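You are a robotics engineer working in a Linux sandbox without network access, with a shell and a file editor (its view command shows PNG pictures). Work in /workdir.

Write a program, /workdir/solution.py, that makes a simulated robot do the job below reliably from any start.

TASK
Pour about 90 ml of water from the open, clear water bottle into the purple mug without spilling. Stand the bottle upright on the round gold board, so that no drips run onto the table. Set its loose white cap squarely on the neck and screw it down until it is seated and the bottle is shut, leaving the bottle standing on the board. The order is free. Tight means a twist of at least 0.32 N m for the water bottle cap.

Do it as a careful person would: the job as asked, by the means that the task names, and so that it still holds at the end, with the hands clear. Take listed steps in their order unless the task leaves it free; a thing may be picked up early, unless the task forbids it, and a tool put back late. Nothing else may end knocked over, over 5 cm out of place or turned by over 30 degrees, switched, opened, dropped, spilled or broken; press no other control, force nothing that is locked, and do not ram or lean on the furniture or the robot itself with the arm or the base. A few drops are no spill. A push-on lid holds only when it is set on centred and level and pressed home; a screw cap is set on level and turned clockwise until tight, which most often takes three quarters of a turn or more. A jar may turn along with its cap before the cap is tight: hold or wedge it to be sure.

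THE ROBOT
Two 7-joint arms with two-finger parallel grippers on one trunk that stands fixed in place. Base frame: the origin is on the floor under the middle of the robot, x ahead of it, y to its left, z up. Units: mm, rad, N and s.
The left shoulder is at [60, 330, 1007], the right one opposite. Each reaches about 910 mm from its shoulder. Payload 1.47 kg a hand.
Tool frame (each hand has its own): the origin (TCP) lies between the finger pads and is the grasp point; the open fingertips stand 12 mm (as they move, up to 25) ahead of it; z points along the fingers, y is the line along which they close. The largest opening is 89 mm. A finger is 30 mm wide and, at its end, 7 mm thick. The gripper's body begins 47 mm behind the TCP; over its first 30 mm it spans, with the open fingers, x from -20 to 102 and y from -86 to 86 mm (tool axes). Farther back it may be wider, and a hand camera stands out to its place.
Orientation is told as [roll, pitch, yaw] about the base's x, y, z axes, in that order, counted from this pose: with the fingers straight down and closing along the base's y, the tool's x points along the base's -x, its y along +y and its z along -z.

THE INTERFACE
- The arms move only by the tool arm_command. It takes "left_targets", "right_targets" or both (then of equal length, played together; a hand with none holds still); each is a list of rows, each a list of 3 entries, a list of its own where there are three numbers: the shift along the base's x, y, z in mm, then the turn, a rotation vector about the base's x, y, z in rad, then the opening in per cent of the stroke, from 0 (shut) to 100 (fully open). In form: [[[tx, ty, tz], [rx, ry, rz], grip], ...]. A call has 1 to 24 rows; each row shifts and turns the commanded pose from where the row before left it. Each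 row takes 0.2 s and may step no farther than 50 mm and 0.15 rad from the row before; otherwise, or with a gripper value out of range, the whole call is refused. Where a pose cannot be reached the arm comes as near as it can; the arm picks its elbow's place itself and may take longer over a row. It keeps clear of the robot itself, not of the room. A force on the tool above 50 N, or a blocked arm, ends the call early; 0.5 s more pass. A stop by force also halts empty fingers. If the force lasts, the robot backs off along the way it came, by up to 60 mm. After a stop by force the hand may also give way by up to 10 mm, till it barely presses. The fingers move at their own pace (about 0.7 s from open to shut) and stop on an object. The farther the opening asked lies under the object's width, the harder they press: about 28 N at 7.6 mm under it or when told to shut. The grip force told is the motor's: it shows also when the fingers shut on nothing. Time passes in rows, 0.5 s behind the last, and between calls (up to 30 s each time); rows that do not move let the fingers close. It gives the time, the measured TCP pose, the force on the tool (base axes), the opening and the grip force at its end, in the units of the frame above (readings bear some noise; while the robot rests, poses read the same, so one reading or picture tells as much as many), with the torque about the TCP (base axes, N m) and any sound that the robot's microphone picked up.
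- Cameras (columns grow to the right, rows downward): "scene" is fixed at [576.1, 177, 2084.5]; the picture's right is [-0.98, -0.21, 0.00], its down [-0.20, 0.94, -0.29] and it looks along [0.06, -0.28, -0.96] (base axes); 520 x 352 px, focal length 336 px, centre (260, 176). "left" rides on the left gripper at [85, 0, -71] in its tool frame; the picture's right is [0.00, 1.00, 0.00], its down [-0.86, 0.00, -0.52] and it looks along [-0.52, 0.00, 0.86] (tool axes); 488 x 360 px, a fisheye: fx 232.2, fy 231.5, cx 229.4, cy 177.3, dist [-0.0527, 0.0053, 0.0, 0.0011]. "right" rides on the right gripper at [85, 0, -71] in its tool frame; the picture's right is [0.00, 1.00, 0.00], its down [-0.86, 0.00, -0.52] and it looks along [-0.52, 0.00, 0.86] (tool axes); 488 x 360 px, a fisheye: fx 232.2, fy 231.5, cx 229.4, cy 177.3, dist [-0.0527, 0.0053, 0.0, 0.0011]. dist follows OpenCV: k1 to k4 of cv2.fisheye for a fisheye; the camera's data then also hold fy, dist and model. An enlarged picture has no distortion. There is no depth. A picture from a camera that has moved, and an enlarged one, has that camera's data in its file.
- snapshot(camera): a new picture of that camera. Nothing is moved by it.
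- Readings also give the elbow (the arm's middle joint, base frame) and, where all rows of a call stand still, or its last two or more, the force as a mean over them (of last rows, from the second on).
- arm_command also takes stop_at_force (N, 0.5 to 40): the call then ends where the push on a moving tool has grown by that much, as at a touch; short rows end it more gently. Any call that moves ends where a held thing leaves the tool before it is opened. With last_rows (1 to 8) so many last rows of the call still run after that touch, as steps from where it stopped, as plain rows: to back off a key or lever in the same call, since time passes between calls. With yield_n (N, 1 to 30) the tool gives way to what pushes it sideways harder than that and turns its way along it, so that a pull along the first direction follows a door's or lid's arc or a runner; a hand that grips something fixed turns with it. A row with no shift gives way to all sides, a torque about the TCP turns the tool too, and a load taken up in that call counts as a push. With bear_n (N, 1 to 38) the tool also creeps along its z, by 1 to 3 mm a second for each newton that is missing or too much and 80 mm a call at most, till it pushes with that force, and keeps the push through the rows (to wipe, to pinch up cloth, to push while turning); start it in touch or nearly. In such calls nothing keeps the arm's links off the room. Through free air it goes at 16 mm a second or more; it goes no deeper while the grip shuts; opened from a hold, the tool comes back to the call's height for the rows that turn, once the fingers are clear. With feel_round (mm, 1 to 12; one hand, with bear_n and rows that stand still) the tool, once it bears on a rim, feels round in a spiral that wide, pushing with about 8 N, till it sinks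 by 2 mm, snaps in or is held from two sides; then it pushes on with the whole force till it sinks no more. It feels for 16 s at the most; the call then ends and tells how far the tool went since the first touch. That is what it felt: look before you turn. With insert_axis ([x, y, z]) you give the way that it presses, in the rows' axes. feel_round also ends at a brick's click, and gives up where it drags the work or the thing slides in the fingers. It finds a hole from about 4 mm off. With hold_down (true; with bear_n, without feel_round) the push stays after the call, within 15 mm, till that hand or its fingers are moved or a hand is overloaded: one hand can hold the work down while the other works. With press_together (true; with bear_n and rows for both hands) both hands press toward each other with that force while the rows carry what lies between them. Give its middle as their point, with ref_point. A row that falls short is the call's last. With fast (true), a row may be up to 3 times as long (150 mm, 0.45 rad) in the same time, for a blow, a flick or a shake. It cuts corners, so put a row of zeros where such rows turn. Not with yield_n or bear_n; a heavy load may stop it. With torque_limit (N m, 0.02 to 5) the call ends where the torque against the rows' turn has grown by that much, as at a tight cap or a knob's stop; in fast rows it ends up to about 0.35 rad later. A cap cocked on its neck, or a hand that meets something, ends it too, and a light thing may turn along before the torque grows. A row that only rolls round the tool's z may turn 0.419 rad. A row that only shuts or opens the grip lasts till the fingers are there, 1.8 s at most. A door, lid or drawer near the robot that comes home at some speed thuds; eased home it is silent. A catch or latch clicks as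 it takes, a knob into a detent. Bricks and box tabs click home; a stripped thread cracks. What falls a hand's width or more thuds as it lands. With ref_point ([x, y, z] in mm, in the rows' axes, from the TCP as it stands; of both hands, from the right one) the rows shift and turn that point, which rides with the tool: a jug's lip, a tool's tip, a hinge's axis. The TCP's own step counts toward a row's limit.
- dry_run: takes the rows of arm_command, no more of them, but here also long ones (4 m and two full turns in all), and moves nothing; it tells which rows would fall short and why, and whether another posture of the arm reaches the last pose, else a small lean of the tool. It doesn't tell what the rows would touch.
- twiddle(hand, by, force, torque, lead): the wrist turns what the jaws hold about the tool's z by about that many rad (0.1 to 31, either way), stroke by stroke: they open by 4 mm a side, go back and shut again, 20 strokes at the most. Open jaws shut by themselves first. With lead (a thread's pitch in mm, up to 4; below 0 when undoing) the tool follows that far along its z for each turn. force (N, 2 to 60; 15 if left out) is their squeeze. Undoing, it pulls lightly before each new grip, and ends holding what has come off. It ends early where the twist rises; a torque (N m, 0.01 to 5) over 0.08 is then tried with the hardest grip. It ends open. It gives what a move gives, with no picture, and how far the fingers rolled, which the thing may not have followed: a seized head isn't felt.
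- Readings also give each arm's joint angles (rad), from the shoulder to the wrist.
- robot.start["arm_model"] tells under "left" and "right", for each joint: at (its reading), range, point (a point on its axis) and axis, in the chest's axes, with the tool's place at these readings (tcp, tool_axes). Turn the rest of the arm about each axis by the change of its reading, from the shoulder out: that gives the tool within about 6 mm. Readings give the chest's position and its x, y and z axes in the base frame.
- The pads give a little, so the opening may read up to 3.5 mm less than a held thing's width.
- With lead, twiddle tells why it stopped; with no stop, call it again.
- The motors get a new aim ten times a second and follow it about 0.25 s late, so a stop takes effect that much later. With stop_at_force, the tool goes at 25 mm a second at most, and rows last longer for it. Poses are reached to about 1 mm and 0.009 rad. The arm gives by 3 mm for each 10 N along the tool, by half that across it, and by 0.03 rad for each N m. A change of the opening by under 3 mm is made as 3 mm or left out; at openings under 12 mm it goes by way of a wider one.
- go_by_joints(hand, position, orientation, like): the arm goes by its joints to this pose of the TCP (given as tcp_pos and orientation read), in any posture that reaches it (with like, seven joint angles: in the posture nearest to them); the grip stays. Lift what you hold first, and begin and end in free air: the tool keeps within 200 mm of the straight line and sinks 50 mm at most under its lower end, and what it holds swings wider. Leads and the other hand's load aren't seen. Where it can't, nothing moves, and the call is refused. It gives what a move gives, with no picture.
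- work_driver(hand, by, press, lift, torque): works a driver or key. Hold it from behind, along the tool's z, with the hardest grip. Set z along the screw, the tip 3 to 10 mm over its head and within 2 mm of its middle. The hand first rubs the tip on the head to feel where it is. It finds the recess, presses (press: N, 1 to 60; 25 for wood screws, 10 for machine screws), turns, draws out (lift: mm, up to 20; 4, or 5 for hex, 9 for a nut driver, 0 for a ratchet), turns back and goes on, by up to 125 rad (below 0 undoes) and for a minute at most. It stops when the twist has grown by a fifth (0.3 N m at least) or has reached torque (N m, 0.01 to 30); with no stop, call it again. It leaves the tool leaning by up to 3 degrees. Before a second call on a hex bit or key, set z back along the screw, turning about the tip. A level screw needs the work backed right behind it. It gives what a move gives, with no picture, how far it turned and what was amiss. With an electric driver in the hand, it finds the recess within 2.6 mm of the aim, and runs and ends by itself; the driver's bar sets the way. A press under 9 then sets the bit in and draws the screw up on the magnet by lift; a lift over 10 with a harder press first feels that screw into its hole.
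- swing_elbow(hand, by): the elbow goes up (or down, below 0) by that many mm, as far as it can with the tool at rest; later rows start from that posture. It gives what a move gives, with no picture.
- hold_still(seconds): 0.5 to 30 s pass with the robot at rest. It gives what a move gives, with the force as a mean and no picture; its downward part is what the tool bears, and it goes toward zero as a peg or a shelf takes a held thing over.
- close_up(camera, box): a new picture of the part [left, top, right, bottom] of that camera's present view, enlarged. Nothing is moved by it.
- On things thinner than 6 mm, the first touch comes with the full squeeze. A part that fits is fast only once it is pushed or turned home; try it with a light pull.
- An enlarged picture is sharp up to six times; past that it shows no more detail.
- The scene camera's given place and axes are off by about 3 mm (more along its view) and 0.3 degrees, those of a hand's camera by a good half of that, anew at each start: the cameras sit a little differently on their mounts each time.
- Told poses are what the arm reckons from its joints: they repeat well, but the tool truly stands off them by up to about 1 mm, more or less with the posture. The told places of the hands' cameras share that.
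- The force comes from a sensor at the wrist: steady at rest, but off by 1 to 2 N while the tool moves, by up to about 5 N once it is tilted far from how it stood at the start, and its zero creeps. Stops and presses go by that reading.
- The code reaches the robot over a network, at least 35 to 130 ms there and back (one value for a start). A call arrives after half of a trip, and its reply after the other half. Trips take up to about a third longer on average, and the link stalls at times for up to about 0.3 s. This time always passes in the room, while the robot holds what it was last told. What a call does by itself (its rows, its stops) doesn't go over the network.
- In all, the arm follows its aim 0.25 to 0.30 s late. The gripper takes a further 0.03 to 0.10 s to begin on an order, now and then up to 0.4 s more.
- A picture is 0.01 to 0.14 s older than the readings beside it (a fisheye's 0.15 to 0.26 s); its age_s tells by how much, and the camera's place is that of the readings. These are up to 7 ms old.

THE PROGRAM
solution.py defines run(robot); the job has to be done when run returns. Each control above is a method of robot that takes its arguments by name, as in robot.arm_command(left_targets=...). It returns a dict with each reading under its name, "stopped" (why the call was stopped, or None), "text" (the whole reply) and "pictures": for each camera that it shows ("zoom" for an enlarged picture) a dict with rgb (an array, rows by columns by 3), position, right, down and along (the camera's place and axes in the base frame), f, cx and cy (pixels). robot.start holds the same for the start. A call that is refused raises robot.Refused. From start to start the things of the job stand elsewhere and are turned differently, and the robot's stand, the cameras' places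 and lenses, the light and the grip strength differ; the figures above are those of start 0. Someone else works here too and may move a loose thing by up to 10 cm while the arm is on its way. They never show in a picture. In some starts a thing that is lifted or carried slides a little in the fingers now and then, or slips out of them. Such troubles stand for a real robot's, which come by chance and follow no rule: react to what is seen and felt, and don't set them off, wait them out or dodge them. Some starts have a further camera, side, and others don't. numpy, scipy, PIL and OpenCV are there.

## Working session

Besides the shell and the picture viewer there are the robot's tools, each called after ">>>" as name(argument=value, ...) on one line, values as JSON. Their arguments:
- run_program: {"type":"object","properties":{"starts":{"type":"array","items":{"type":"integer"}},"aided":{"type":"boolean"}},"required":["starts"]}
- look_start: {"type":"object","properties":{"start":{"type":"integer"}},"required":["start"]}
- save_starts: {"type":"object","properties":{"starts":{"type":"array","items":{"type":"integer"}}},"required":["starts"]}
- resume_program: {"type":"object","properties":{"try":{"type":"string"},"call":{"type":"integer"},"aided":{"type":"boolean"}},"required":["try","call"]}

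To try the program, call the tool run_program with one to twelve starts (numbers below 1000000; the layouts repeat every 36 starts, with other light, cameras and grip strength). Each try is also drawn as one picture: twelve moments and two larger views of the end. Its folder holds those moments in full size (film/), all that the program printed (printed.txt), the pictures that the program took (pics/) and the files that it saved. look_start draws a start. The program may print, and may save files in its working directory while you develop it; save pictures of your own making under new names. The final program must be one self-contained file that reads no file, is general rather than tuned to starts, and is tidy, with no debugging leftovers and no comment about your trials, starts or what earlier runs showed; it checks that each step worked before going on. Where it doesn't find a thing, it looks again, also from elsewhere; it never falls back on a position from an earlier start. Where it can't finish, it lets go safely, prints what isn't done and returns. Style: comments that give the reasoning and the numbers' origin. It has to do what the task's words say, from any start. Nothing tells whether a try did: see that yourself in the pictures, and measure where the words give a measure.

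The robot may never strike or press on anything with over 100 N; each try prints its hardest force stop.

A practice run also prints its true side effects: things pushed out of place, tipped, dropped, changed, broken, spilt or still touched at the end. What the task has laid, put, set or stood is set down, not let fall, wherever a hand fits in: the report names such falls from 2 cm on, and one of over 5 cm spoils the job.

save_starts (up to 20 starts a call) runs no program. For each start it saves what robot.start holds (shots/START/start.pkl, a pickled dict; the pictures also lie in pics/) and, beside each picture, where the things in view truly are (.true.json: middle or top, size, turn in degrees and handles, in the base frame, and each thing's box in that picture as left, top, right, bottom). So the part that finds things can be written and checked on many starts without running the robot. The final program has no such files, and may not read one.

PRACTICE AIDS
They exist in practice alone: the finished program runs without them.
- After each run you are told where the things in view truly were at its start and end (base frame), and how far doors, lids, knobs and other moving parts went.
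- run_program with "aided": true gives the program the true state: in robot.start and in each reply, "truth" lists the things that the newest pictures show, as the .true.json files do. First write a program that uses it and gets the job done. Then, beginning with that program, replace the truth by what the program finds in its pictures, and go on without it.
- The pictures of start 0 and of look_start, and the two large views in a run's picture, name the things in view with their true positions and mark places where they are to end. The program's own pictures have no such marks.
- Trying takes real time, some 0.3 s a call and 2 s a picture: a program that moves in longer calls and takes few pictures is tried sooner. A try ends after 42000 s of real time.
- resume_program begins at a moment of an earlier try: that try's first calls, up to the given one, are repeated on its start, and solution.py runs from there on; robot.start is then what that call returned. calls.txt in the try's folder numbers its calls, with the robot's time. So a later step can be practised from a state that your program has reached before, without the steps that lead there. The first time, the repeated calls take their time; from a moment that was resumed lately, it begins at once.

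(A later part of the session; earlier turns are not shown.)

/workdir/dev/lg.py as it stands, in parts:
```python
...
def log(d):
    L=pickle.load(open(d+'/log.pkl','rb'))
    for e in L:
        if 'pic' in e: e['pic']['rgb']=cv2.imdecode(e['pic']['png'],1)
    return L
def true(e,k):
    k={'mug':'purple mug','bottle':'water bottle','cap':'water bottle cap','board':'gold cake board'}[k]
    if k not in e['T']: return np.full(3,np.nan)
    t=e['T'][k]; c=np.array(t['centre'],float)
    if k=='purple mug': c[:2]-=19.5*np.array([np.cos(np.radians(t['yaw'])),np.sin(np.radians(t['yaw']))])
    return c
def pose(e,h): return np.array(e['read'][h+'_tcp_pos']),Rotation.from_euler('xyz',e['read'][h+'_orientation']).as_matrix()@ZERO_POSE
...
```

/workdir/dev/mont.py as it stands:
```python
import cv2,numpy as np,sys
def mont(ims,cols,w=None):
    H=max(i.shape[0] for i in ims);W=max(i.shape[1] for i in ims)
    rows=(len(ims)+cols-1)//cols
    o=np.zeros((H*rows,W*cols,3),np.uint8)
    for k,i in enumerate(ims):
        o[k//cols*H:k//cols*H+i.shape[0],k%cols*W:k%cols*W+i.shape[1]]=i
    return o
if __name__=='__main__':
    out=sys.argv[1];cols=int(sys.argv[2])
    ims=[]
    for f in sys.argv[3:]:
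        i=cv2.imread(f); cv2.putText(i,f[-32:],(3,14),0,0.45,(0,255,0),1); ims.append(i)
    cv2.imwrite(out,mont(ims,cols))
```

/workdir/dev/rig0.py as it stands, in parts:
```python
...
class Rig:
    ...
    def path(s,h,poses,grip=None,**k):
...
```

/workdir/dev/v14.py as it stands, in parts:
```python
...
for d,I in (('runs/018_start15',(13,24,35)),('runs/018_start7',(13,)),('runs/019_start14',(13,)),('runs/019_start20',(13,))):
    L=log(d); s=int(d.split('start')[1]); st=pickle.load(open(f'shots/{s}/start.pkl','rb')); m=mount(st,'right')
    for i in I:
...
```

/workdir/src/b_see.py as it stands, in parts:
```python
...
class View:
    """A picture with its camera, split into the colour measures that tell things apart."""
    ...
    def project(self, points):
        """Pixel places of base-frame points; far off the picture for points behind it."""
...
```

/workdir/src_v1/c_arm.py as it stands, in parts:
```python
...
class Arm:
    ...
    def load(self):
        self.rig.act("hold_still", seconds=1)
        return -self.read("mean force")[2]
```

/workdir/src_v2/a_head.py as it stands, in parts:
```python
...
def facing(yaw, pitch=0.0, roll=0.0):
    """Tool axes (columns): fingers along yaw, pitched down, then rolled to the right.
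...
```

```bash
cd /workdir; sed -n 381,750p src/d_job.py
```

```text
        if not self.hold_is_poor() and quality > 0.3 and apart(rim, self.rim) < 7:
            tilt = np.interp(amount + np.interp(amount, POURS, LAGS) - self.content, -HOLDS, TILTS)
            way = [self.pouring(yaw, t) for t in (60, 66, 70, *np.linspace(74, tilt - 1.5, 7), tilt)]
            try:
                arm.move(*way[1:])
                self.rig.act("hold_still", seconds=5.5)
                reached = np.degrees(np.arccos((arm.rot @ swung(self.hold[3]))[2]))
            finally:
                arm.move(*way[-3::-2])
        arm.move(self.peering(yaw))
        return reached

    def pour(self):
        """Pours in a few goes, and reads the mug's water line after each.

        Once water has run, the tilt at which it dwindled tells what the bottle holds.
        """
        yaw, before, tilt = self.go_to_mug(), self.poured, None
        for _ in range(16):
            if not self.measure_water():
                self.lift_bottle()
                self.rim = self.search("mug", self.right, self.spot_mug)
                yaw = self.go_to_mug()
                continue
            if tilt is not None:
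                self.content = np.interp(tilt, TILTS, HOLDS) + np.interp(self.poured - before, POURS, LAGS)
            missing, before, tilt = WANTED - self.poured, self.poured, None
            if missing < 5:
                self.filled = True
                return
            if self.hold_is_poor():
                self.renew_hold()
                yaw = self.go_to_mug()
            else:
                tilt = self.tip(yaw, min(45, 0.95 * missing))
        raise Trouble("the mug does not fill")

    # ---- the cap

    def cap_way(self, cap, yaw, lean):
        """The poses of the first look, of the second look, and of the grip.

        The fingertips' lower corner ends 3 mm over the table. The more the hand leans,
        the nearer to that corner the cap has to lie to be held by most of its height.
        """
        rot, outward = facing(yaw, np.pi / 2 - lean), facing(yaw)[:, 2]
        beyond = np.clip(2.5 / np.tan(lean + 1e-6), 5, TIP_HALF)
        pos = cap - beyond * outward - (CAP_HEIGHT - 3) * UP - rot @ [-TIP_HALF, 0, TIP_AHEAD]
        return [(pos + 110 * UP - 50 * outward, rot), (pos + 30 * UP - 5 * outward, rot), (pos, rot)]

    def cap_approach(self):
        """The most upright hand that reaches the cap and clears the mug, as yaw and lean."""
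        for lean in np.radians([0, 12, 24, 36, 48]):
            for offset in (0, 0.4, -0.4, 0.8, -0.8, 1.2, -1.2):
                yaw = self.left.bearing(self.cap) + offset
                way = self.cap_way(self.cap, yaw, lean)
                if all(room_for_hand(*pose, self.rim) > 10 for pose in way):
                    if self.left.reaches(*way, (way[1][0] + 15 * facing(yaw)[:, 2], way[1][1])):
                        return yaw, lean
                    break
        raise Trouble("the cap is out of reach")

    def cap_is_there(self):
        view = self.rig.look_closely("left", self.cap, 45)
        cap, quality = fit_cap(view, self.cap, 18, self.floor_at(self.cap))
        if quality > 0.7:
            self.cap, self.upside_down = cap, shows_hollow(view, cap)
        return quality > 0.7

    def close_on_cap(self):
        """Shuts the fingers; opens them again unless the gap is the cap's width."""
        self.left.grip(CAP_GRIP)
        if 29.5 < self.left.gap < 35:
            return True
        self.left.grip(CAP_OPEN)
        return False

    def grasp_cap(self):
        """Takes the cap, looking twice on the way. False if it is no longer there."""
        arm = self.left
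        yaw, lean = self.cap_approach()
        arm.opening = CAP_OPEN
        for stage in (0, 1):
            arm.move(self.cap_way(self.cap, yaw, lean)[stage])
            if not self.cap_is_there():
                arm.move(self.cap_way(self.cap, yaw, lean)[0])
                return False
        way = self.cap_way(self.cap, yaw, lean)
        arm.move(*way[1:], step=10)
        self.has_cap = self.close_on_cap()
        self.cap_hold = arm.rot.T @ (self.cap - arm.pos) * [1, 0, 1]
        self.cap_yaw, self.cap_lean = yaw, lean
        arm.move(way[1], way[0])
        return self.has_cap

    def lay_cap_down(self, place):
        left, cap = self.left, at(place, self.floor_at(place) + CAP_HEIGHT)
        way = self.cap_way(cap, self.cap_yaw, self.cap_lean)
        left.move(*way[:2])
        left.touch(way[2][0] - 8 * UP, way[2][1], 4)
        left.grip(CAP_OPEN)
        self.cap, self.has_cap = cap, False
        left.move(way[1], way[0])

    def quarter_turns(self, place, yaw):
        """The poses of two swings, which roll the cap onto its side and then on over.

        Each is gripped at a lean of 60 degrees and set down at one of -30, where the camera
        nears the table. The cap's middle lies in the fingers so that their corners stay
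        just off the table at both ends.
        """
        floor, half, swings = at(place, self.floor_at(place)), CAP_HEIGHT / 2, []
        rots = [facing(yaw, np.radians(90 - lean)) for lean in (60, 60, 60, 15, -30, -30)]
        for middle, first, last in (([-11, 0, 21], half, CAP_RADIUS), ([0, 0, 22], CAP_RADIUS, half)):
            heights = first + 3, first, 35, 35, 35, last + 6
            swings.append([(floor + height * UP - rot @ middle, rot) for height, rot in zip(heights, rots)])
        return swings

    def turning_place(self):
        """The nearest place where the hand can make those swings, and its yaw for them."""
        left = self.left
        for place in sorted(self.free_places(), key=lambda p: apart(p, left.shoulder))[:6]:
            for offset in (0, 0.8, -0.8, 1.2, -1.2, 1.6, -1.6):
                way = sum(self.quarter_turns(place, left.bearing(place) + offset), [])
                if all(room_for_hand(*pose, self.rim) > 15 for pose in way) and left.reaches(*way):
                    return place, left.bearing(place) + offset
        raise Trouble("there is no room to turn the cap over")

    def turn_cap_over(self):
        """Rights a cap that the hand has taken upside down, as it may lie after a fall.

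        Between the swings the fingers stay close round it, or it would roll away.
        """
        left = self.left
        place, yaw = self.turning_place()
        self.lay_cap_down(place)
        pos, rot = self.quarter_turns(self.cap, yaw)[0][0]
        left.move((pos + 70 * UP, rot), (pos + 12 * UP, rot))
        for way in self.quarter_turns(self.cap, yaw) if self.cap_is_there() else ():
            left.move(*way[:2], step=10)
            if not self.close_on_cap():
                break
            left.move(*way[2:], step=15)
            left.touch(way[-1][0] - 10 * UP, way[-1][1], 3)
            left.grip(CAP_CAGED)
            left.shift(3 * UP)
        left.shift(60 * UP)

    def take_cap(self):
        self.carry_to(BOTTLE_WAITS, 0.2)
        self.glance_at_mug()
        for _ in range(6):
            if not self.grasp_cap():
                self.cap = self.search("cap", self.left, self.spot_cap)
            elif self.upside_down:
                self.turn_cap_over()
            else:
                return
        raise Trouble("the cap could not be taken")

    def cap_top(self):
        return self.left.pos + self.left.rot @ self.cap_hold

    def bringing_cap(self, top):
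        """The left hand's pose that holds the cap level, with its top at a place."""
        rot = facing(self.left.bearing(CAPPING), np.pi / 2 - self.cap_lean)
        return top - rot @ self.cap_hold, rot

    def cap_offset(self):
        """From the bottle's mouth to the cap's top."""
        return self.cap_top() - self.place_of(MOUTH)

    def capping(self):
        """The right hand's pose that holds the bottle upright at the capping place."""
        return self.carrying(MOUTH, CAPPING, facing(self.right.bearing(CAPPING) + 0.45))

    def present_bottle(self):
        """Brings the bottle to the capping place in a sound hold, and aims it there."""
        for _ in range(3):
            if self.hold_is_poor():
                self.left.move((CAP_WAITS + 15 * UP, self.left.rot))
                self.renew_hold()
            elif apart(self.place_of(MOUTH), CAPPING) < 30:
                return self.right.move(self.capping(), step=15)
            self.carry_to(CAPPING, self.right.bearing(CAPPING) + 0.45)
            self.right.move(self.capping())
        raise Trouble("the bottle keeps sliding in the hand")

    def lower_cap(self, off, start):
        """Lowers the cap by feel, so far off the mouth; tells how high over it its top rests."""
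        left, aim = self.left, self.place_of(MOUTH) + off
        left.move(self.bringing_cap(at(aim, max(self.cap_top()[2], aim[2] + start))),
                  self.bringing_cap(aim + start * UP), step=15)
        left.touch(*self.bringing_cap(aim + (start - 24) * UP), 4)
        return self.cap_offset()[2]

    def feel_cap_on(self, off):
        """Lowers the cap onto the neck and circles till it sinks; tells whether it did.

        A first touch, too far off the middle to go in, tells the height of the neck's rim.
        The camera gives that within 2 mm; any more is the cap having slid in the fingers.
        Over the neck the cap comes to rest 9 mm lower, on the thread.
        """
        felt = self.lower_cap(12 * self.right.rot[:, 1], CAP_HEIGHT + 10)
        self.left.shift(5 * UP)
        if abs(felt - CAP_HEIGHT) > 12:
            return False
        on_rim = np.clip(felt, CAP_HEIGHT - 2, CAP_HEIGHT + 2)
        self.cap_hold += self.left.rot.T @ UP * (on_rim - felt)
        if on_rim - self.lower_cap(off, on_rim + 4) < 5.5:
            self.left.command(self.left.still(2), bear_n=8, feel_round=5, insert_axis=[0, 0, -1])
        return self.check_hold() < 6 and 5.5 < on_rim - self.cap_offset()[2] < 13

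    def set_cap_on(self):
        """Brings both together and lets the cap find its way over the neck by feel."""
        left = self.left
        left.move(self.bringing_cap(CAP_WAITS))
        # Each pair of fingers centres its load, so the aim is least sure along the right hand.
        for across, along in ((0, 0), (0, 0), (0, 4), (0, -4), (4, 0), (-4, 0)):
            self.present_bottle()
            if left.gap < CAP_GAP:
                raise Trouble("the cap has slipped out of the hand")
            if self.feel_cap_on(self.right.rot @ [0, across, along]):
                self.seat = self.cap_offset()
                left.grip(CAP_LOOSE)
                self.has_cap, self.cap_on = False, True
                return
            left.move(self.bringing_cap(at(self.cap_top(), CAPPING[2] + 35)), step=15)
        raise Trouble("the cap does not go over the neck")

    def take_hold_of_cap(self):
        """Shuts the fingers on the cap from straight above; tells whether it is between them.

        The fingertips reach 10 mm down the cap, and so stay off the neck's collar.
        """
        self.cap_hold, self.cap_lean = np.array([0, 0, TIP_AHEAD - 10]), 0.0
        self.left.move(self.bringing_cap(self.place_of(MOUTH) + self.seat), step=15)
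        return self.close_on_cap()

    def turn_cap(self, by, **options):
        """Turns the cap, if it is found; tells how far, and whether the twist stopped it."""
        rolled, stopped = 0.0, ""
        if self.take_hold_of_cap():
            reply = self.rig.act("twiddle", hand="left", by=by, force=20,
                                 lead=THREAD_PITCH * np.sign(by), **options)
            rolled, stopped = reply["fingers rolled"], reply["stopped"] or ""
        if self.left.gap < 35:  # undoing ends with the cap in the hand
            self.left.touch(self.left.pos - 10 * UP, self.left.rot, 4)
        self.left.grip(CAP_LOOSE)
        return rolled, "torque asked for" in stopped

    def screw_cap_down(self):
        """Turns the cap till the twist rises, and again if the bottle has slid meanwhile."""
        left, rolled = self.left, 0.0
        astray = apart(left.pos, CAPPING) > 60 or self.check_hold() > 4
        for _ in range(6):
            if astray:
                left.move((at(left.pos, max(left.pos[2], CAP_WAITS[2] + 15)), left.rot), step=15)
                self.present_bottle()
                left.move(self.bringing_cap(at(CAPPING, CAP_WAITS[2])))
            more, stiff = self.turn_cap(9, torque=TWIST)
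            rolled += more
            astray = self.check_hold() > 4 or not stiff
            if not astray:
                # A square cap runs for about three quarters of a turn; a cocked one jams early.
                if rolled > 3.8:
                    self.tight = True
                    return left.move((left.pos + 40 * UP, left.rot), OUTLOOKS["left"][0])
                self.turn_cap(-rolled - 1)
                rolled = 0.0
        raise Trouble("the cap does not go tight")

    # ---- the board

    def place_on_board(self):
        """The place nearest the board's middle that the hand reaches, and its yaw.

        Up to 78 mm from the middle, the bottle's foot is still 10 mm inside the edge.
        """
        ways = self.holder.bearing(self.board) + np.radians([180, 135, 90, 225, 270, 45, 315])
        for off in range(0, 79, 13):
            for way in ways[:7 if off else 1]:
                foot = self.board + off * facing(way)[:, 2]
                if (yaw := self.grasp_yaw(self.holder, foot)) is not None:
                    return foot, yaw
        raise Trouble("the board is out of reach")

    def lower_onto_board(self):
        """Stands the bottle on the board, after a fresh look for that; returns the hand's yaw."""
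        self.lift_bottle()
        self.glance_at_mug()
        for _ in range(4):
            foot, yaw = self.place_on_board()
            self.carry_to(foot, yaw)
            board = self.search("board", self.holder, self.spot_board)
            if apart(board, self.board) < 20:
                self.carry_to(foot, yaw)
                self.lower_bottle(foot, yaw)
                return yaw
            self.board = board
        raise Trouble("the board does not stay in its place")

    def stand_on_board(self):
        self.leave_bottle(self.right, self.lower_onto_board())
        self.board = self.search("board", self.right, self.spot_board)
        self.on_board = apart(self.foot, self.board) < BOARD_RADIUS - LABEL_RADIUS
        if not self.on_board:
            raise Trouble("the board is no longer under the bottle")

    # ---- the whole job

    def do(self):
        """Does whatever is still to be done."""
        if self.corners is None:
            self.survey()
        self.take_bottle()
        if not self.filled:
            self.pour()
        if not self.cap_on:
            self.take_cap()
            self.set_cap_on()
        if not self.tight:
            self.screw_cap_down()
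        self.stand_on_board()

    def let_go(self):
        """Sets down what the hands still hold, and takes them out of the way."""
        def note_losses():
            self.has_cap &= self.left.gap > CAP_GAP
            if self.holder and self.holder.gap < BOTTLE_GAP:
                arm, self.holder = self.holder, None
                arm.grip(100)

        def free_left():
            if self.holder is not self.left:
                self.left.grip(CAP_GRIP if self.has_cap else 100)
                self.park(self.left)

        def onto_board():
            if self.holder is self.right:
                self.stand_on_board()

        def back_where_it_stood():
            if arm := self.holder:
                yaw = self.grasp_yaw(arm, self.foot) or arm.bearing(self.foot) + 0.45
                self.carry_to(self.foot, yaw)
                self.lower_bottle(self.foot, yaw)

        def free_both():
            for arm in (self.right, self.left):
                if arm is not self.holder:
                    self.park(arm)
            if self.has_cap:
                self.lay_cap_down(self.cap)
                self.park(self.left)

        for step in (note_losses, free_left, onto_board, back_where_it_stood, free_both):
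            try:
                step()
            except Trouble as trouble:
                print(f"While letting go: {trouble}.")

    def undone(self):
        steps = ((self.filled, f"the mug holds about {self.poured:.0f} ml instead of {WANTED:.0f}"),
                 (self.tight, "the cap is not screwed down"), (self.on_board, "the bottle is not on the board"))
        return [text for done, text in steps if not done]
```

```bash
cd /workdir; cat dev/lg.py dev/ed.py; python3 dev/v8.py runs/024_start35; cat dev/v8.py; ls runs | tail -30; nproc
```

```text
import sys,glob,pickle,time,json,os
sys.path.insert(0,'/workdir/dev')
from mont import mont
exec(''.join(open(f'/workdir/src/{n}.py').read() for n in ('a_head','b_see','c_arm','d_job')))
np.set_printoptions(precision=1,suppress=True,linewidth=220)
def log(d):
    L=pickle.load(open(d+'/log.pkl','rb'))
    for e in L:
        if 'pic' in e: e['pic']['rgb']=cv2.imdecode(e['pic']['png'],1)
    return L
def true(e,k):
    k={'mug':'purple mug','bottle':'water bottle','cap':'water bottle cap','board':'gold cake board'}[k]
    if k not in e['T']: return np.full(3,np.nan)
    t=e['T'][k]; c=np.array(t['centre'],float)
    if k=='purple mug': c[:2]-=19.5*np.array([np.cos(np.radians(t['yaw'])),np.sin(np.radians(t['yaw']))])
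    return c
def pose(e,h): return np.array(e['read'][h+'_tcp_pos']),Rotation.from_euler('xyz',e['read'][h+'_orientation']).as_matrix()@ZERO_POSE
def bgr(e,txt=''):
    im=e['pic']['rgb'][:,:,::-1].copy(); cv2.putText(im,txt,(3,14),0,.5,(0,255,0),1); return im
if __name__=='__main__':
    L=log(sys.argv[1]); a,b=(int(x) for x in sys.argv[2:4]) if len(sys.argv)>3 else (0,999)
    for i,e in enumerate(L):
        if a<=i<=b:
            h='left' if 'left_targets' in e['args'] or e['args'].get('hand')=='left' or e['args'].get('camera')=='left' else 'right'
            p,R=pose(e,h); r=e['read']
            print(i,e['t'],e['name'][:8],e['args'].get('camera',h),'<'.join(s for s in e['stack'] if s not in('act','command','move','look','run','<module>'))[:50],p,np.array(r[h+'_ft_force']),r[h+'_finger_gap'],
              'B',R.T@(true(e,'bottle')-p) if 'pic' in e else '',e['stopped'] or '')
def mount(st,h):
    p,R=pose({'read':st},h); v=View(st['pictures'][h],p+R@CAMERA); d,q=fit_fingers(v,p,R,88.8); return CAMERA-d
def view(e,h,m):
    p,R=pose(e,h); return View(e['pic'],p+R@m)
class Ed:
    def __init__(s,f): s.f=f; s.c=open(f).read()
    def rep(s,a,b):
        assert s.c.count(a)==1,(s.c.count(a),a); s.c=s.c.replace(a,b)
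    def span(s,a,b,new):
        i=s.c.index(a); j=s.c.index(b,i) if b else len(s.c); s.c=s.c[:i]+new+s.c[j:]
    def save(s): open(s.f,'w').write(s.c)
runs/024_start35

75 t119 | touch [131.6  10.5   4. ] f[1.2 0.  0.2]
77 t122
78 t123 | touch [131.1  -0.3   4.9] f[ 0.3 -0.5 -0.2] | feel [128.3  -0.5  -0.1] f[ 6.9 -0.5  0. ] | TRUE cap-bot [112.    1.3  -3.8] capL [-7.6 -0.8 21.2] tilt 3,1
85 t147 | touch [129.   11.    3.9] f[ 1.6 -0.1  0.4]
87 t150
88 t151 | touch [128.7  -1.    4.6] f[ 0.5 -0.6 -0. ] | feel [127.4   2.2   2.8] f[ 7.2 -1.8  2.2] | TRUE cap-bot [113.    3.5  -0.9] capL [-7.7 -0.9 21.7] tilt 2,1
95 t175 | touch [127.   11.6   4. ] f[ 0.8 -0.2 -0.1]
97 t178
98 t179 | touch [127.3  -0.1   8.4] f[1.5 0.2 0.3] | feel [125.9  -1.2  10.9] f[ 8.  -0.5 -2.2] | TRUE cap-bot [113.    0.5   7.6] capL [-7.9 -1.1 20.8] tilt 2,1
135 t246 | touch [131.1  11.4   5.4] f[ 0.4 -0.   0.1]
137 t249
138 t250 | touch [131.2  -0.6   1.6] f[ 0.6 -0.2  0.2] | feel [121.2  -0.3   5.2] f[ 1.7 -0.5 -0.1] | TRUE cap-bot [104.    1.6   1.6] capL [-8.3 -1.2 22. ] tilt 1,1
import sys; sys.path.insert(0,'/workdir/dev')
from lg import *
for d in sys.argv[1:]:
    L=log(d); print(d)
    o=[]
    for i,e in enumerate(L):
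        if 'feel_cap_on' in e['stack'] or 'cap_is_caught' in e['stack']:
            r=e['read']; pl,Rl=pose(e,'left'); pr,Rr=pose(e,'right'); F=facing(1.23)
            if 'pic' in e:
                o.append(f"TRUE cap-bot {F.T@(true(e,'cap')-true(e,'bottle'))} capL {Rl.T@(true(e,'cap')-pl)} tilt {e['T']['water bottle']['tilt']},{e['T'].get('water bottle cap',{}).get('tilt')}"); continue
            k='touch' if 'touch' in e['stack'] else 'feel' if 'feel_round' in e['args'] else 'still' if e['name']=='hold_still' else 'mv'
            if k=='mv':
                if 'cap_is_caught' not in e['stack']: print(*o,sep=' | '); o=[f"{i} t{e['t']:.0f}"]
                continue
            f=np.array(r['left_mean force'] if k=='still' else r['left_ft_force'])
            o.append(f"{k} {F.T@(pl-pr)} f{F.T@f}")
    print(*o,sep=' | ')
021_start16
021_start17
021_start18
021_start19
021_start2
021_start21
021_start4
021_start6
022_start17
022_start18
022_start19
022_start6
023_start1
023_start15
023_start16
023_start17
023_start53
023_start89
024_start17
024_start19
024_start22
024_start23
024_start24
024_start26
024_start27
024_start29
024_start32
024_start34
024_start35
024_start7
2
```

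```bash
cd /workdir; cat dev/v16.py dev/v26.py dev/v27.py dev/v15.py; for s in 35 24 29 17; do cat runs/024_start$s/printed.txt; done
```

```text
import sys; sys.path.insert(0,'/workdir/dev')
from lg import *
for d in sorted(glob.glob('runs/0*_start*')):
    if not os.path.exists(d+'/log.pkl'): continue
    L=pickle.load(open(d+'/log.pkl','rb')); out=[]; ref=None
    if not L or not isinstance(L[0],dict) or 'stack' not in L[0]: continue
    for i,e in enumerate(L):
        if e['name']!='arm_command' or 'left_targets' not in e['args']: continue
        g=e['read']['left_finger_gap']
        if not 28<g<35: ref=None; continue
        pl,Rl=pose(e,'left'); c=true(e,'cap'); v=Rl.T@(c-pl)
        if np.isnan(v[0]) or np.linalg.norm(v)>60: continue
        if ref is not None and np.linalg.norm(v-ref)>2.5:
            out.append(f"{i}:{[x for x in e['stack'] if x not in ('act','command','move','g')][0]} d{v-ref} z{c[2]:.0f} tilt{e['T']['water bottle cap'].get('tilt')}")
        ref=v
    if out: print(d[5:],*out,sep=' | ')
import sys; sys.path.insert(0,'/workdir/dev')
from lg import *
for d in sys.argv[1:]:
    L=log(d)
    for i,e in enumerate(L):
        if e['stopped'] and 'left the tool' in e['stopped']:
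            h='left' if 'left hand' in e['stopped'] else 'right'; k='cap' if e['read'][h+'_finger_gap']<40 else 'bottle'; n={'cap':'water bottle cap','bottle':'water bottle'}[k]
            print(d[5:],i,[x for x in e['stack'] if x not in ('act','command','move','g')][:2],k,'from',pose(L[i-1],h)[0],'to',pose(e,h)[0],'gap',e['read'][h+'_finger_gap'],'was',true(L[i-1],k),'now',true(e,k),e['T'][n]['tilt'],'later',true(L[min(i+20,len(L)-1)],k),L[min(i+20,len(L)-1)]['T'][n]['tilt'],'thud' in e['text'])
import sys; sys.path.insert(0,'/workdir/dev')
from lg import *
L=log(sys.argv[1]); a,b=map(int,sys.argv[2:4]); last=None
for i,e in enumerate(L):
    if a<=i<=b and e['name'] in('arm_command','hold_still') and 'left_targets' not in e['args']:
        p,R=pose(e,'right'); t=e['T']['water bottle']; B=R.T@(true(e,'bottle')-p)
        print(i,e['t'],[x for x in e['stack'] if x not in ('act','command','move','g')][:2],'B',B,'tilt',t['tilt'],'hand%.0f'%np.degrees(np.arccos(R[2,0])),e['read']['right_finger_gap'],'Fz',e['read'].get('right_mean force',e['read']['right_ft_force'])[2])
import sys; sys.path.insert(0,'/workdir/dev')
from lg import *
L=log(sys.argv[1]); a,b=map(int,sys.argv[2:4])
for i,e in enumerate(L):
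    if a<=i<=b:
        pl,Rl=pose(e,'left'); pr,Rr=pose(e,'right')
        s=[x for x in e['stack'] if x not in ('act','command','move','g','look')][:2]
        print(i,e['t'],e['name'][:6],s,'L',pl,e['read']['left_finger_gap'],'R',pr,'capL',Rl.T@(true(e,'cap')-pl),'botR',Rr.T@(true(e,'bottle')-pr),'cap',true(e,'cap'),(e['stopped'] or '')[:30])
W 0 25 67 94 RENEW | S 14.4 13.9 [13.   0.1  0.9]NO 13.7 13.4 [13.7  2.7  0.7]NO 13.6 13.9 [14.6 -1.   9.3]NO 13.9 14.0 [ 5.6  0.1 -0.3]ok | tw 4.61 | gap58.8 F16 H [14.2  3.6 -0.5] q0.59 e2.9 DONE
TROUBLE 124 the bottle keeps sliding in the hand
TROUBLE 224 the cap does not go over the neck
W 0 84 88 RENEW RENEW | S 1.7 [ 4.8 12.   0.2]NO 1.7 [ 5.  12.8  0.7]NO 1.8 [ 4.9 11.6 -0.1]NO 1.5 [ 4.2 11.8  0. ]NO 1.6 [ 6.1 11.7 -0.4]NO 1.2 [ 4.7 12.3 -0.3]NO 10.5 12.0 [ 3.  -1.5  0.5]ok | tw 4.61 | gap58.9 F13 H [ 2.6  0.4 -1.8] q0.27 e3.3 DONE
TROUBLE 142 the left arm was stopped: stopped in row 6 (left hand): the held thing left the tool; the commanded pose is now the measured one
TROUBLE 246 there is no room to turn the cap over
TROUBLE 347 there is no room to turn the cap over
W RENEW 0 24 72 88 | S | tw | gap58.1 F15 H [ 0.5  2.1 -2.8] q0.57 e2.2 ['the cap is not screwed down']
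TROUBLE 68 the left arm was stopped: stopped in row 4 (left hand): the held thing left the tool; the commanded pose is now the measured one
TROUBLE 130 the left arm was stopped: stopped in row 8 (left hand): the held thing left the tool; the commanded pose is now the measured one
W 0 16 57 91 RENEW | S FLIP0 13.3 4.7 [ 5.  -0.1  0.9]ok | tw 4.59 | boa15 gap58.0 F14 H [ 8.4  4.2 -0.4] q0.38 e508.6 DONE
```

```bash
cd /workdir; cat > dev/v30.py <<'E'
import sys; sys.path.insert(0,'/workdir/dev')
from lg import *
import re
for d in sys.argv[1:]:
    if not os.path.exists(d+'/log.pkl'): continue
    L=pickle.load(open(d+'/log.pkl','rb'))
    F=facing(1.23)
    for i,e in enumerate(L):
        if 'feel_round' in e['args']:
            p=L[i-1]; n=L[i+1] if i+1<len(L) else e
            t=e['text']; 
            m=[l for l in t.split('\n') if 'feel' in l or 'felt' in l or 'stop' in l]
            d0=F.T@(pose(p,'left')[0]-pose(p,'right')[0]); d1=F.T@(pose(e,'left')[0]-pose(e,'right')[0]); T=F.T@(true(n,'cap')-true(n,'bottle'))
            print(d[5:],i,'dt%.0f'%(e['t']-p['t']),'moved',d1-d0,'true end',T,'true start',(T-(d1-d0))[1:],'lean%.0f'%np.degrees(np.arccos(-pose(e,'left')[1][2,2])),'tilt',n['T'].get('water bottle cap',{}).get('tilt'),str(m)[:170])
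E
python3 dev/v30.py runs/02[1-4]_start* 2>&1 | cut -c1-330
```

```text
021_start0 137 dt17 moved [-0.4  4.   0. ] true end [113.    3.2   0.1] true start [-0.9  0. ] lean12 tilt 180 []
021_start0 147 dt17 moved [-0.2 -0.9 -5.1] true end [113.   -1.5  -4.8] true start [-0.5  0.3] lean13 tilt 180 []
021_start0 157 dt17 moved [-0.3  0.  -5.8] true end [113.   -0.6  -1.3] true start [-0.7  4.5] lean13 tilt 180 []
021_start0 167 dt17 moved [-0.1 -1.3 -5.6] true end [113.   -0.2  -8.5] true start [ 1.2 -3. ] lean12 tilt 179 []
021_start0 177 dt17 moved [0.  1.4 4.8] true end [113.    6.3   3.3] true start [ 4.9 -1.6] lean12 tilt 179 []
021_start0 187 dt17 moved [ 0.3 -3.5 -3.7] true end [113.   -6.3  -3.3] true start [-2.8  0.4] lean13 tilt 180 []
021_start0 260 dt17 moved [-0.2 -3.4 -3.9] true end [112.   -2.8  -4.2] true start [ 0.6 -0.3] lean12 tilt 179 []
021_start0 270 dt17 moved [ 0.1  2.2 -5.6] true end [113.    1.7  -4.7] true start [-0.5  0.9] lean12 tilt 179 []
021_start0 280 dt17 moved [-0.5  0.5 -5.1] true end [113.   -0.9  -0.3] true start [-1.5  4.8] lean13 tilt 179 []
021_start0 290 dt17 moved [-0.   2.   3.6] true end [113.    1.9   0.7] true start [-0.1 -2.9] lean12 tilt 180 []
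021_start0 300 dt17 moved [-0.2  3.7 -3. ] true end [113.    8.3  -2.4] true start [4.5 0.7] lean12 tilt 180 []
021_start0 310 dt17 moved [ 0.1  1.7 -3.9] true end [112.   -2.2  -2.9] true start [-3.8  1. ] lean12 tilt 180 []
022_start18 162 dt18 moved [-8.2 -0.6 -0.4] true end [104.    0.3  -0.9] true start [ 0.9 -0.5] lean0 tilt 0 []
024_start19 156 dt8 moved [-9.1 -1.2  1.4] true end [104.   -0.3   0.9] true start [ 0.9 -0.4] lean1 tilt 1 ['stopped in row 2 (left hand): it sank and bears again, or is held from two sides; the commanded pose is now the measured one']
024_start24 295 dt9 moved [-10.2  -2.1   1.2] true end [104.   -0.3   0.9] true start [ 1.8 -0.2] lean11 tilt 1 ['stopped in row 2 (left hand): it sank and bears again, or is held from two sides; the commanded pose is now the measured one']
024_start27 79 dt18 moved [-9.3 -1.9 -2.8] true end [104.   -1.2  -2.6] true start [0.7 0.2] lean13 tilt 1 []
024_start35 80 dt17 moved [-2.8 -0.3 -5. ] true end [112.    1.3  -3.8] true start [1.6 1.2] lean24 tilt 1 []
024_start35 90 dt17 moved [-1.3  3.2 -1.8] true end [113.    3.5  -0.9] true start [0.3 1. ] lean24 tilt 1 []
024_start35 100 dt17 moved [-1.4 -1.1  2.5] true end [113.    0.5   7.6] true start [1.6 5.1] lean25 tilt 1 []
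024_start35 140 dt18 moved [-10.    0.3   3.6] true end [104.    1.6   1.6] true start [ 1.2 -2. ] lean24 tilt 1 ['stopped in row 2 (left hand): it sank and bears again, or is held from two sides; the commanded pose is now the measured one']
024_start7 117 dt6 moved [-9.2  1.8  1.6] true end [104.    1.6   1.6] true start [-0.2  0. ] lean12 tilt 1 ['stopped in row 2 (left hand): it sank and bears again, or is held from two sides; the commanded pose is now the measured one']
```

```bash
cd /workdir; python3 dev/v26.py $(for d in runs/0[12]*_start*; do [ -f $d/log.pkl ] && echo $d; done) 2>&1 | cut -c1-300; ls -d runs/0[12]*_start* | wc -l; cat dev/x6.py | head -30
```

```text
Traceback (most recent call last):
  File "/workdir/dev/v26.py", line 4, in <module>
    L=log(d)
  File "/workdir/dev/lg.py", line 9, in log
    if 'pic' in e: e['pic']['rgb']=cv2.imdecode(e['pic']['png'],1)
       ^^^^^^^^^^
ValueError: The truth value of an array with more than one element is ambiguous. Use a.any() or a.all()
93
def wrap(j, name, fn):
    f = getattr(j, name)
    def g(*a, **k):
        r = f(*a, **k); fn(r, *a); return r
    setattr(j, name, g)
def hooks(j, S): pass
def run(robot):
    S = Spy(robot); j = Job(S); N = dict(w=[], h=[], c=[], s=[], o=[])
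    def note(k, v): N[k].append(v)
    def bh(r, arm, *a):
        h = r[0]; t = arm.rot.T @ (S.true('bottle') - arm.pos); e = h[:3] - 19.3 * swung(h[3]) - t
        note('h', (h[0], h[2], h[3] * 57, r[1], np.nan_to_num(np.hypot(e[0], e[2]))))
    wrap(j, 'see_bottle_in_hand', bh); wrap(j, 'renew_hold', lambda r: note('w', 'RENEW'))
    wrap(j, 'measure_water', lambda r: note('w', round(j.poured) if r else 'gone'))
    wrap(j, 'tip', lambda r, *a: r or note('w', 'skip'))
    wrap(j, 'lower_cap', lambda r, *a: note('s', f'{r:.1f}'))
    wrap(j, 'feel_cap_on', lambda r, *a: note('s', '%s%s' % (j.right.rot.T @ j.cap_offset(), 'ok' if r else 'NO')))
    wrap(j, 'turn_cap', lambda r, *a: note('c', f'{r[0]:.2f}' + '?' * (not r[1])))
    wrap(j, 'search', lambda r, n, *a: apart(r, S.true(n)) > 14 and note('o', f'{n[:3]}{apart(r, S.true(n)):.0f}'))
    wrap(j, 'turn_cap_over', lambda r: note('s', 'FLIP%s' % S.T.get('water bottle cap', {}).get('tilt')))
    hooks(j, S)
    try:
        for _ in range(3):
            try: j.do()
            except Trouble as e: print('TROUBLE', len(S.log), e); j.let_go()
            if not j.undone() or j.holder: break
    finally:
        S.dump(); h = np.array(N['h']).reshape(-1, 5)
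        print('W', *N['w'], '| S', *N['s'], '| tw', *N['c'], '|', *N['o'], *(['H', h[-1, :3], f'q{h[:,3].min():.2f} e{h[:,4].max():.1f}'] if len(h) else []), j.undone() or 'DONE')
def hooks(j, S):
```

```bash
cd /workdir; python3 - <<'E'
import json,glob,numpy as np
for s in range(36):
    T={}
    for f in glob.glob(f'shots/{s}/**/*.true.json',recursive=True):
        d=json.load(open(f))
        for t in (d if isinstance(d,list) else d.get('things',d.get('truth',[]))): T[t['name']]=t
    g=lambda k: np.array(T[k]['centre'][:2]).round().astype(int) if k in T else None
    print(s,'cap',g('water bottle cap'),'bot',g('water bottle'),'mug',g('purple mug'),'board',g('gold cake board'), '|', ' '.join(f"{k[:9]}{g(k)}" for k in T if k not in('water bottle cap','water bottle','purple mug','gold cake board'))[:150] if s<6 else '')
E
```

```text
0 cap [ 588 -118] bot [520 235] mug [ 606 -446] board [867 -63] | 
1 cap None bot [531 107] mug [ 799 -344] board [794  57] | 
2 cap [ 588 -118] bot [539 257] mug [ 633 -466] board [859 -53] | 
3 cap [588 -68] bot [705 263] mug [ 675 -356] board [778  79] | 
4 cap None bot [634  84] mug [ 638 -408] board [853 -17] | 
5 cap [544 137] bot [914 168] mug [333 -92] board [ 897 -124] | 
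6 cap [ 638 -118] bot [712 257] mug [ 856 -502] board [862 -56] | 
7 cap [638 -68] bot [597 143] mug [ 739 -191] board [814  26] | 
8 cap None bot [665 185] mug [ 553 -398] board [ 954 -196] | 
9 cap None bot [559  18] mug [ 715 -512] board [ 911 -122] | 
10 cap [ 588 -118] bot [580 161] mug [ 564 -497] board [854 -59] | 
11 cap [588 -68] bot [628 270] mug [ 876 -365] board [758 -27] | 
12 cap [ 588 -118] bot [525 244] mug [ 865 -465] board [724  62] | 
13 cap [ 538 -168] bot [535 346] mug [ 842 -376] board [677  49] | 
14 cap [588 -68] bot [715 209] mug [ 591 -360] board [771 -26] | 
15 cap [538 -68] bot [699 218] mug [ 473 -173] board [901 -58] | 
16 cap [ 538 -118] bot [623 266] mug [ 837 -263] board [741   1] | 
17 cap [538 -68] bot [516 255] mug [ 570 -384] board [730   7] | 
18 cap None bot [552 -23] mug [ 736 -479] board [ 827 -118] | 
19 cap [588 -68] bot [581 421] mug [ 678 -242] board [613 132] | 
20 cap None bot [726 109] mug [ 738 -379] board [ 823 -111] | 
21 cap None bot [569 246] mug [ 533 -474] board [ 930 -143] | 
22 cap [ 588 -118] bot [549  83] mug [ 694 -469] board [ 789 -195] | 
23 cap [638 -68] bot [823 276] mug [ 803 -243] board [843  72] | 
24 cap [ 588 -118] bot [577 349] mug [ 680 -263] board [755  67] | 
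25 cap [ 588 -118] bot [808 214] mug [ 555 -284] board [821 -76] | 
26 cap None bot [657 187] mug [ 735 -453] board [869  45] | 
27 cap [638 -68] bot [631 206] mug [ 607 -412] board [927 -77] | 
28 cap None bot [526 236] mug [ 594 -357] board [ 925 -156] | 
29 cap [ 638 -118] bot [875 210] mug [ 816 -434] board [ 876 -108] | 
30 cap None bot [686 112] mug [ 678 -336] board [ 854 -125] | 
31 cap None bot [614  55] mug [ 528 -254] board [803  13] | 
32 cap None bot [707 108] mug [ 818 -364] board [ 844 -150] | 
33 cap [ 588 -168] bot [547 233] mug [ 682 -382] board [ 857 -112] | 
34 cap [ 538 -118] bot [519 287] mug [ 683 -374] board [878 -62] | 
35 cap [ 638 -168] bot [613 259] mug [ 696 -367] board [802 -72] | 
```

```bash
cd /workdir; cat > dev/v26.py <<'E'
import sys; sys.path.insert(0,'/workdir/dev')
from lg import *
n_cap=0
for d in sys.argv[1:]:
    try: L=pickle.load(open(d+'/log.pkl','rb'))
    except Exception: continue
    if not L or not isinstance(L[0],dict) or 'stack' not in L[0]: continue
    n_cap+=any('grasp_cap' in e['stack'] for e in L)
    for i,e in enumerate(L):
        if e['stopped'] and 'left the tool' in e['stopped']:
            h='left' if 'left hand' in e['stopped'] else 'right'; k='cap' if e['read'][h+'_finger_gap']<40 else 'bottle'; n={'cap':'water bottle cap','bottle':'water bottle'}[k]
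            print(d[5:],i,'t%.0f'%e['t'],[x for x in e['stack'] if x not in ('act','command','move','g')][:1],k,pose(L[i-1],h)[0].round(),'to',pose(e,h)[0].round(),'gap',e['read'][h+'_finger_gap'],'now',true(e,k),e['T'][n]['tilt'],'later',true(L[min(i+20,len(L)-1)],k),L[min(i+20,len(L)-1)]['T'][n]['tilt'])
print(n_cap)
E
python3 dev/v26.py runs/0[012]*_start* 2>&1 | cut -c1-300
```

```text
021_start0 65 t96 ['grasp_cap'] cap [ 586. -118.  928.] to [ 548.  -84. 1039.] gap 22.0 now [ 594. -116.  907.] 180 later [ 594. -116.  907.] 180
022_start17 38 t48 ['touch'] cap [514. 257. 956.] to [517. 256. 939.] gap 22.1 now [532. 248. 907.] 0 later [533. 249. 908.] 179
024_start17 67 t100 ['set_cap_on'] cap [ 500.  -36. 1036.] to [ 503.   61. 1087.] gap 22.1 now [530. -14. 907.] 0 later [530. -14. 907.] 0
024_start17 129 t176 ['set_cap_on'] cap [ 491.   15. 1037.] to [ 503.  224. 1164.] gap 21.6 now [491. 245. 909.] 178 later [491. 245. 909.] 178
024_start19 35 t29 ['lift_bottle'] bottle [ 578.  417. 1035.] to [ 578.  418. 1143.] gap 54.3 now [ 590.  423. 1006.] 0 later [ 590.  424. 1006.] 1
024_start29 141 t180 ['grasp_cap'] cap [ 636. -116.  928.] to [ 596.  -85. 1039.] gap 21.8 now [ 549. -100.  909.] 173 later [ 549. -100.  907.] 180
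65
```

View /workdir/start0/pics/000_scene.png

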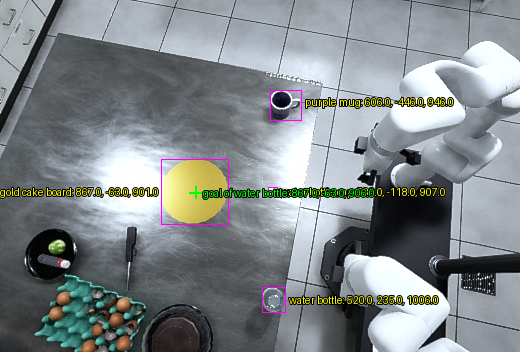

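```bash
cd /workdir; cat > dev/v31.py <<'E'
import sys; sys.path.insert(0,'/workdir/dev')
from lg import *
ims=[]
G=np.stack(np.meshgrid(np.arange(200,1100,5.),np.arange(600,-700,-5.)),-1)
for s in map(int,sys.argv[1:]):
    st=pickle.load(open(f'shots/{s}/start.pkl','rb')); v=View(st['pictures']['scene'])
    uv=v.project(np.dstack([G,np.full(G.shape[:2],900.)])).astype(np.float32)
    im=cv2.remap(st['pictures']['scene']['rgb'][:,:,::-1].copy(),uv-0.5,None,1)
    for x in (500,700): cv2.line(im,((x-200)//5,0),((x-200)//5,999),(0,0,255),1)
    cv2.line(im,(0,120),(999,120),(0,0,255),1)
    cv2.putText(im,str(s),(3,14),0,.5,(0,255,0),1); ims.append(im)
n=9
while len(ims)%n: ims.append(0*ims[0])
cv2.imwrite('/tmp/m.png',np.vstack([np.hstack(ims[i:i+n]) for i in range(0,len(ims),n)]))
E
python3 dev/v31.py $(seq 0 35)
```

```text
(no output)
```

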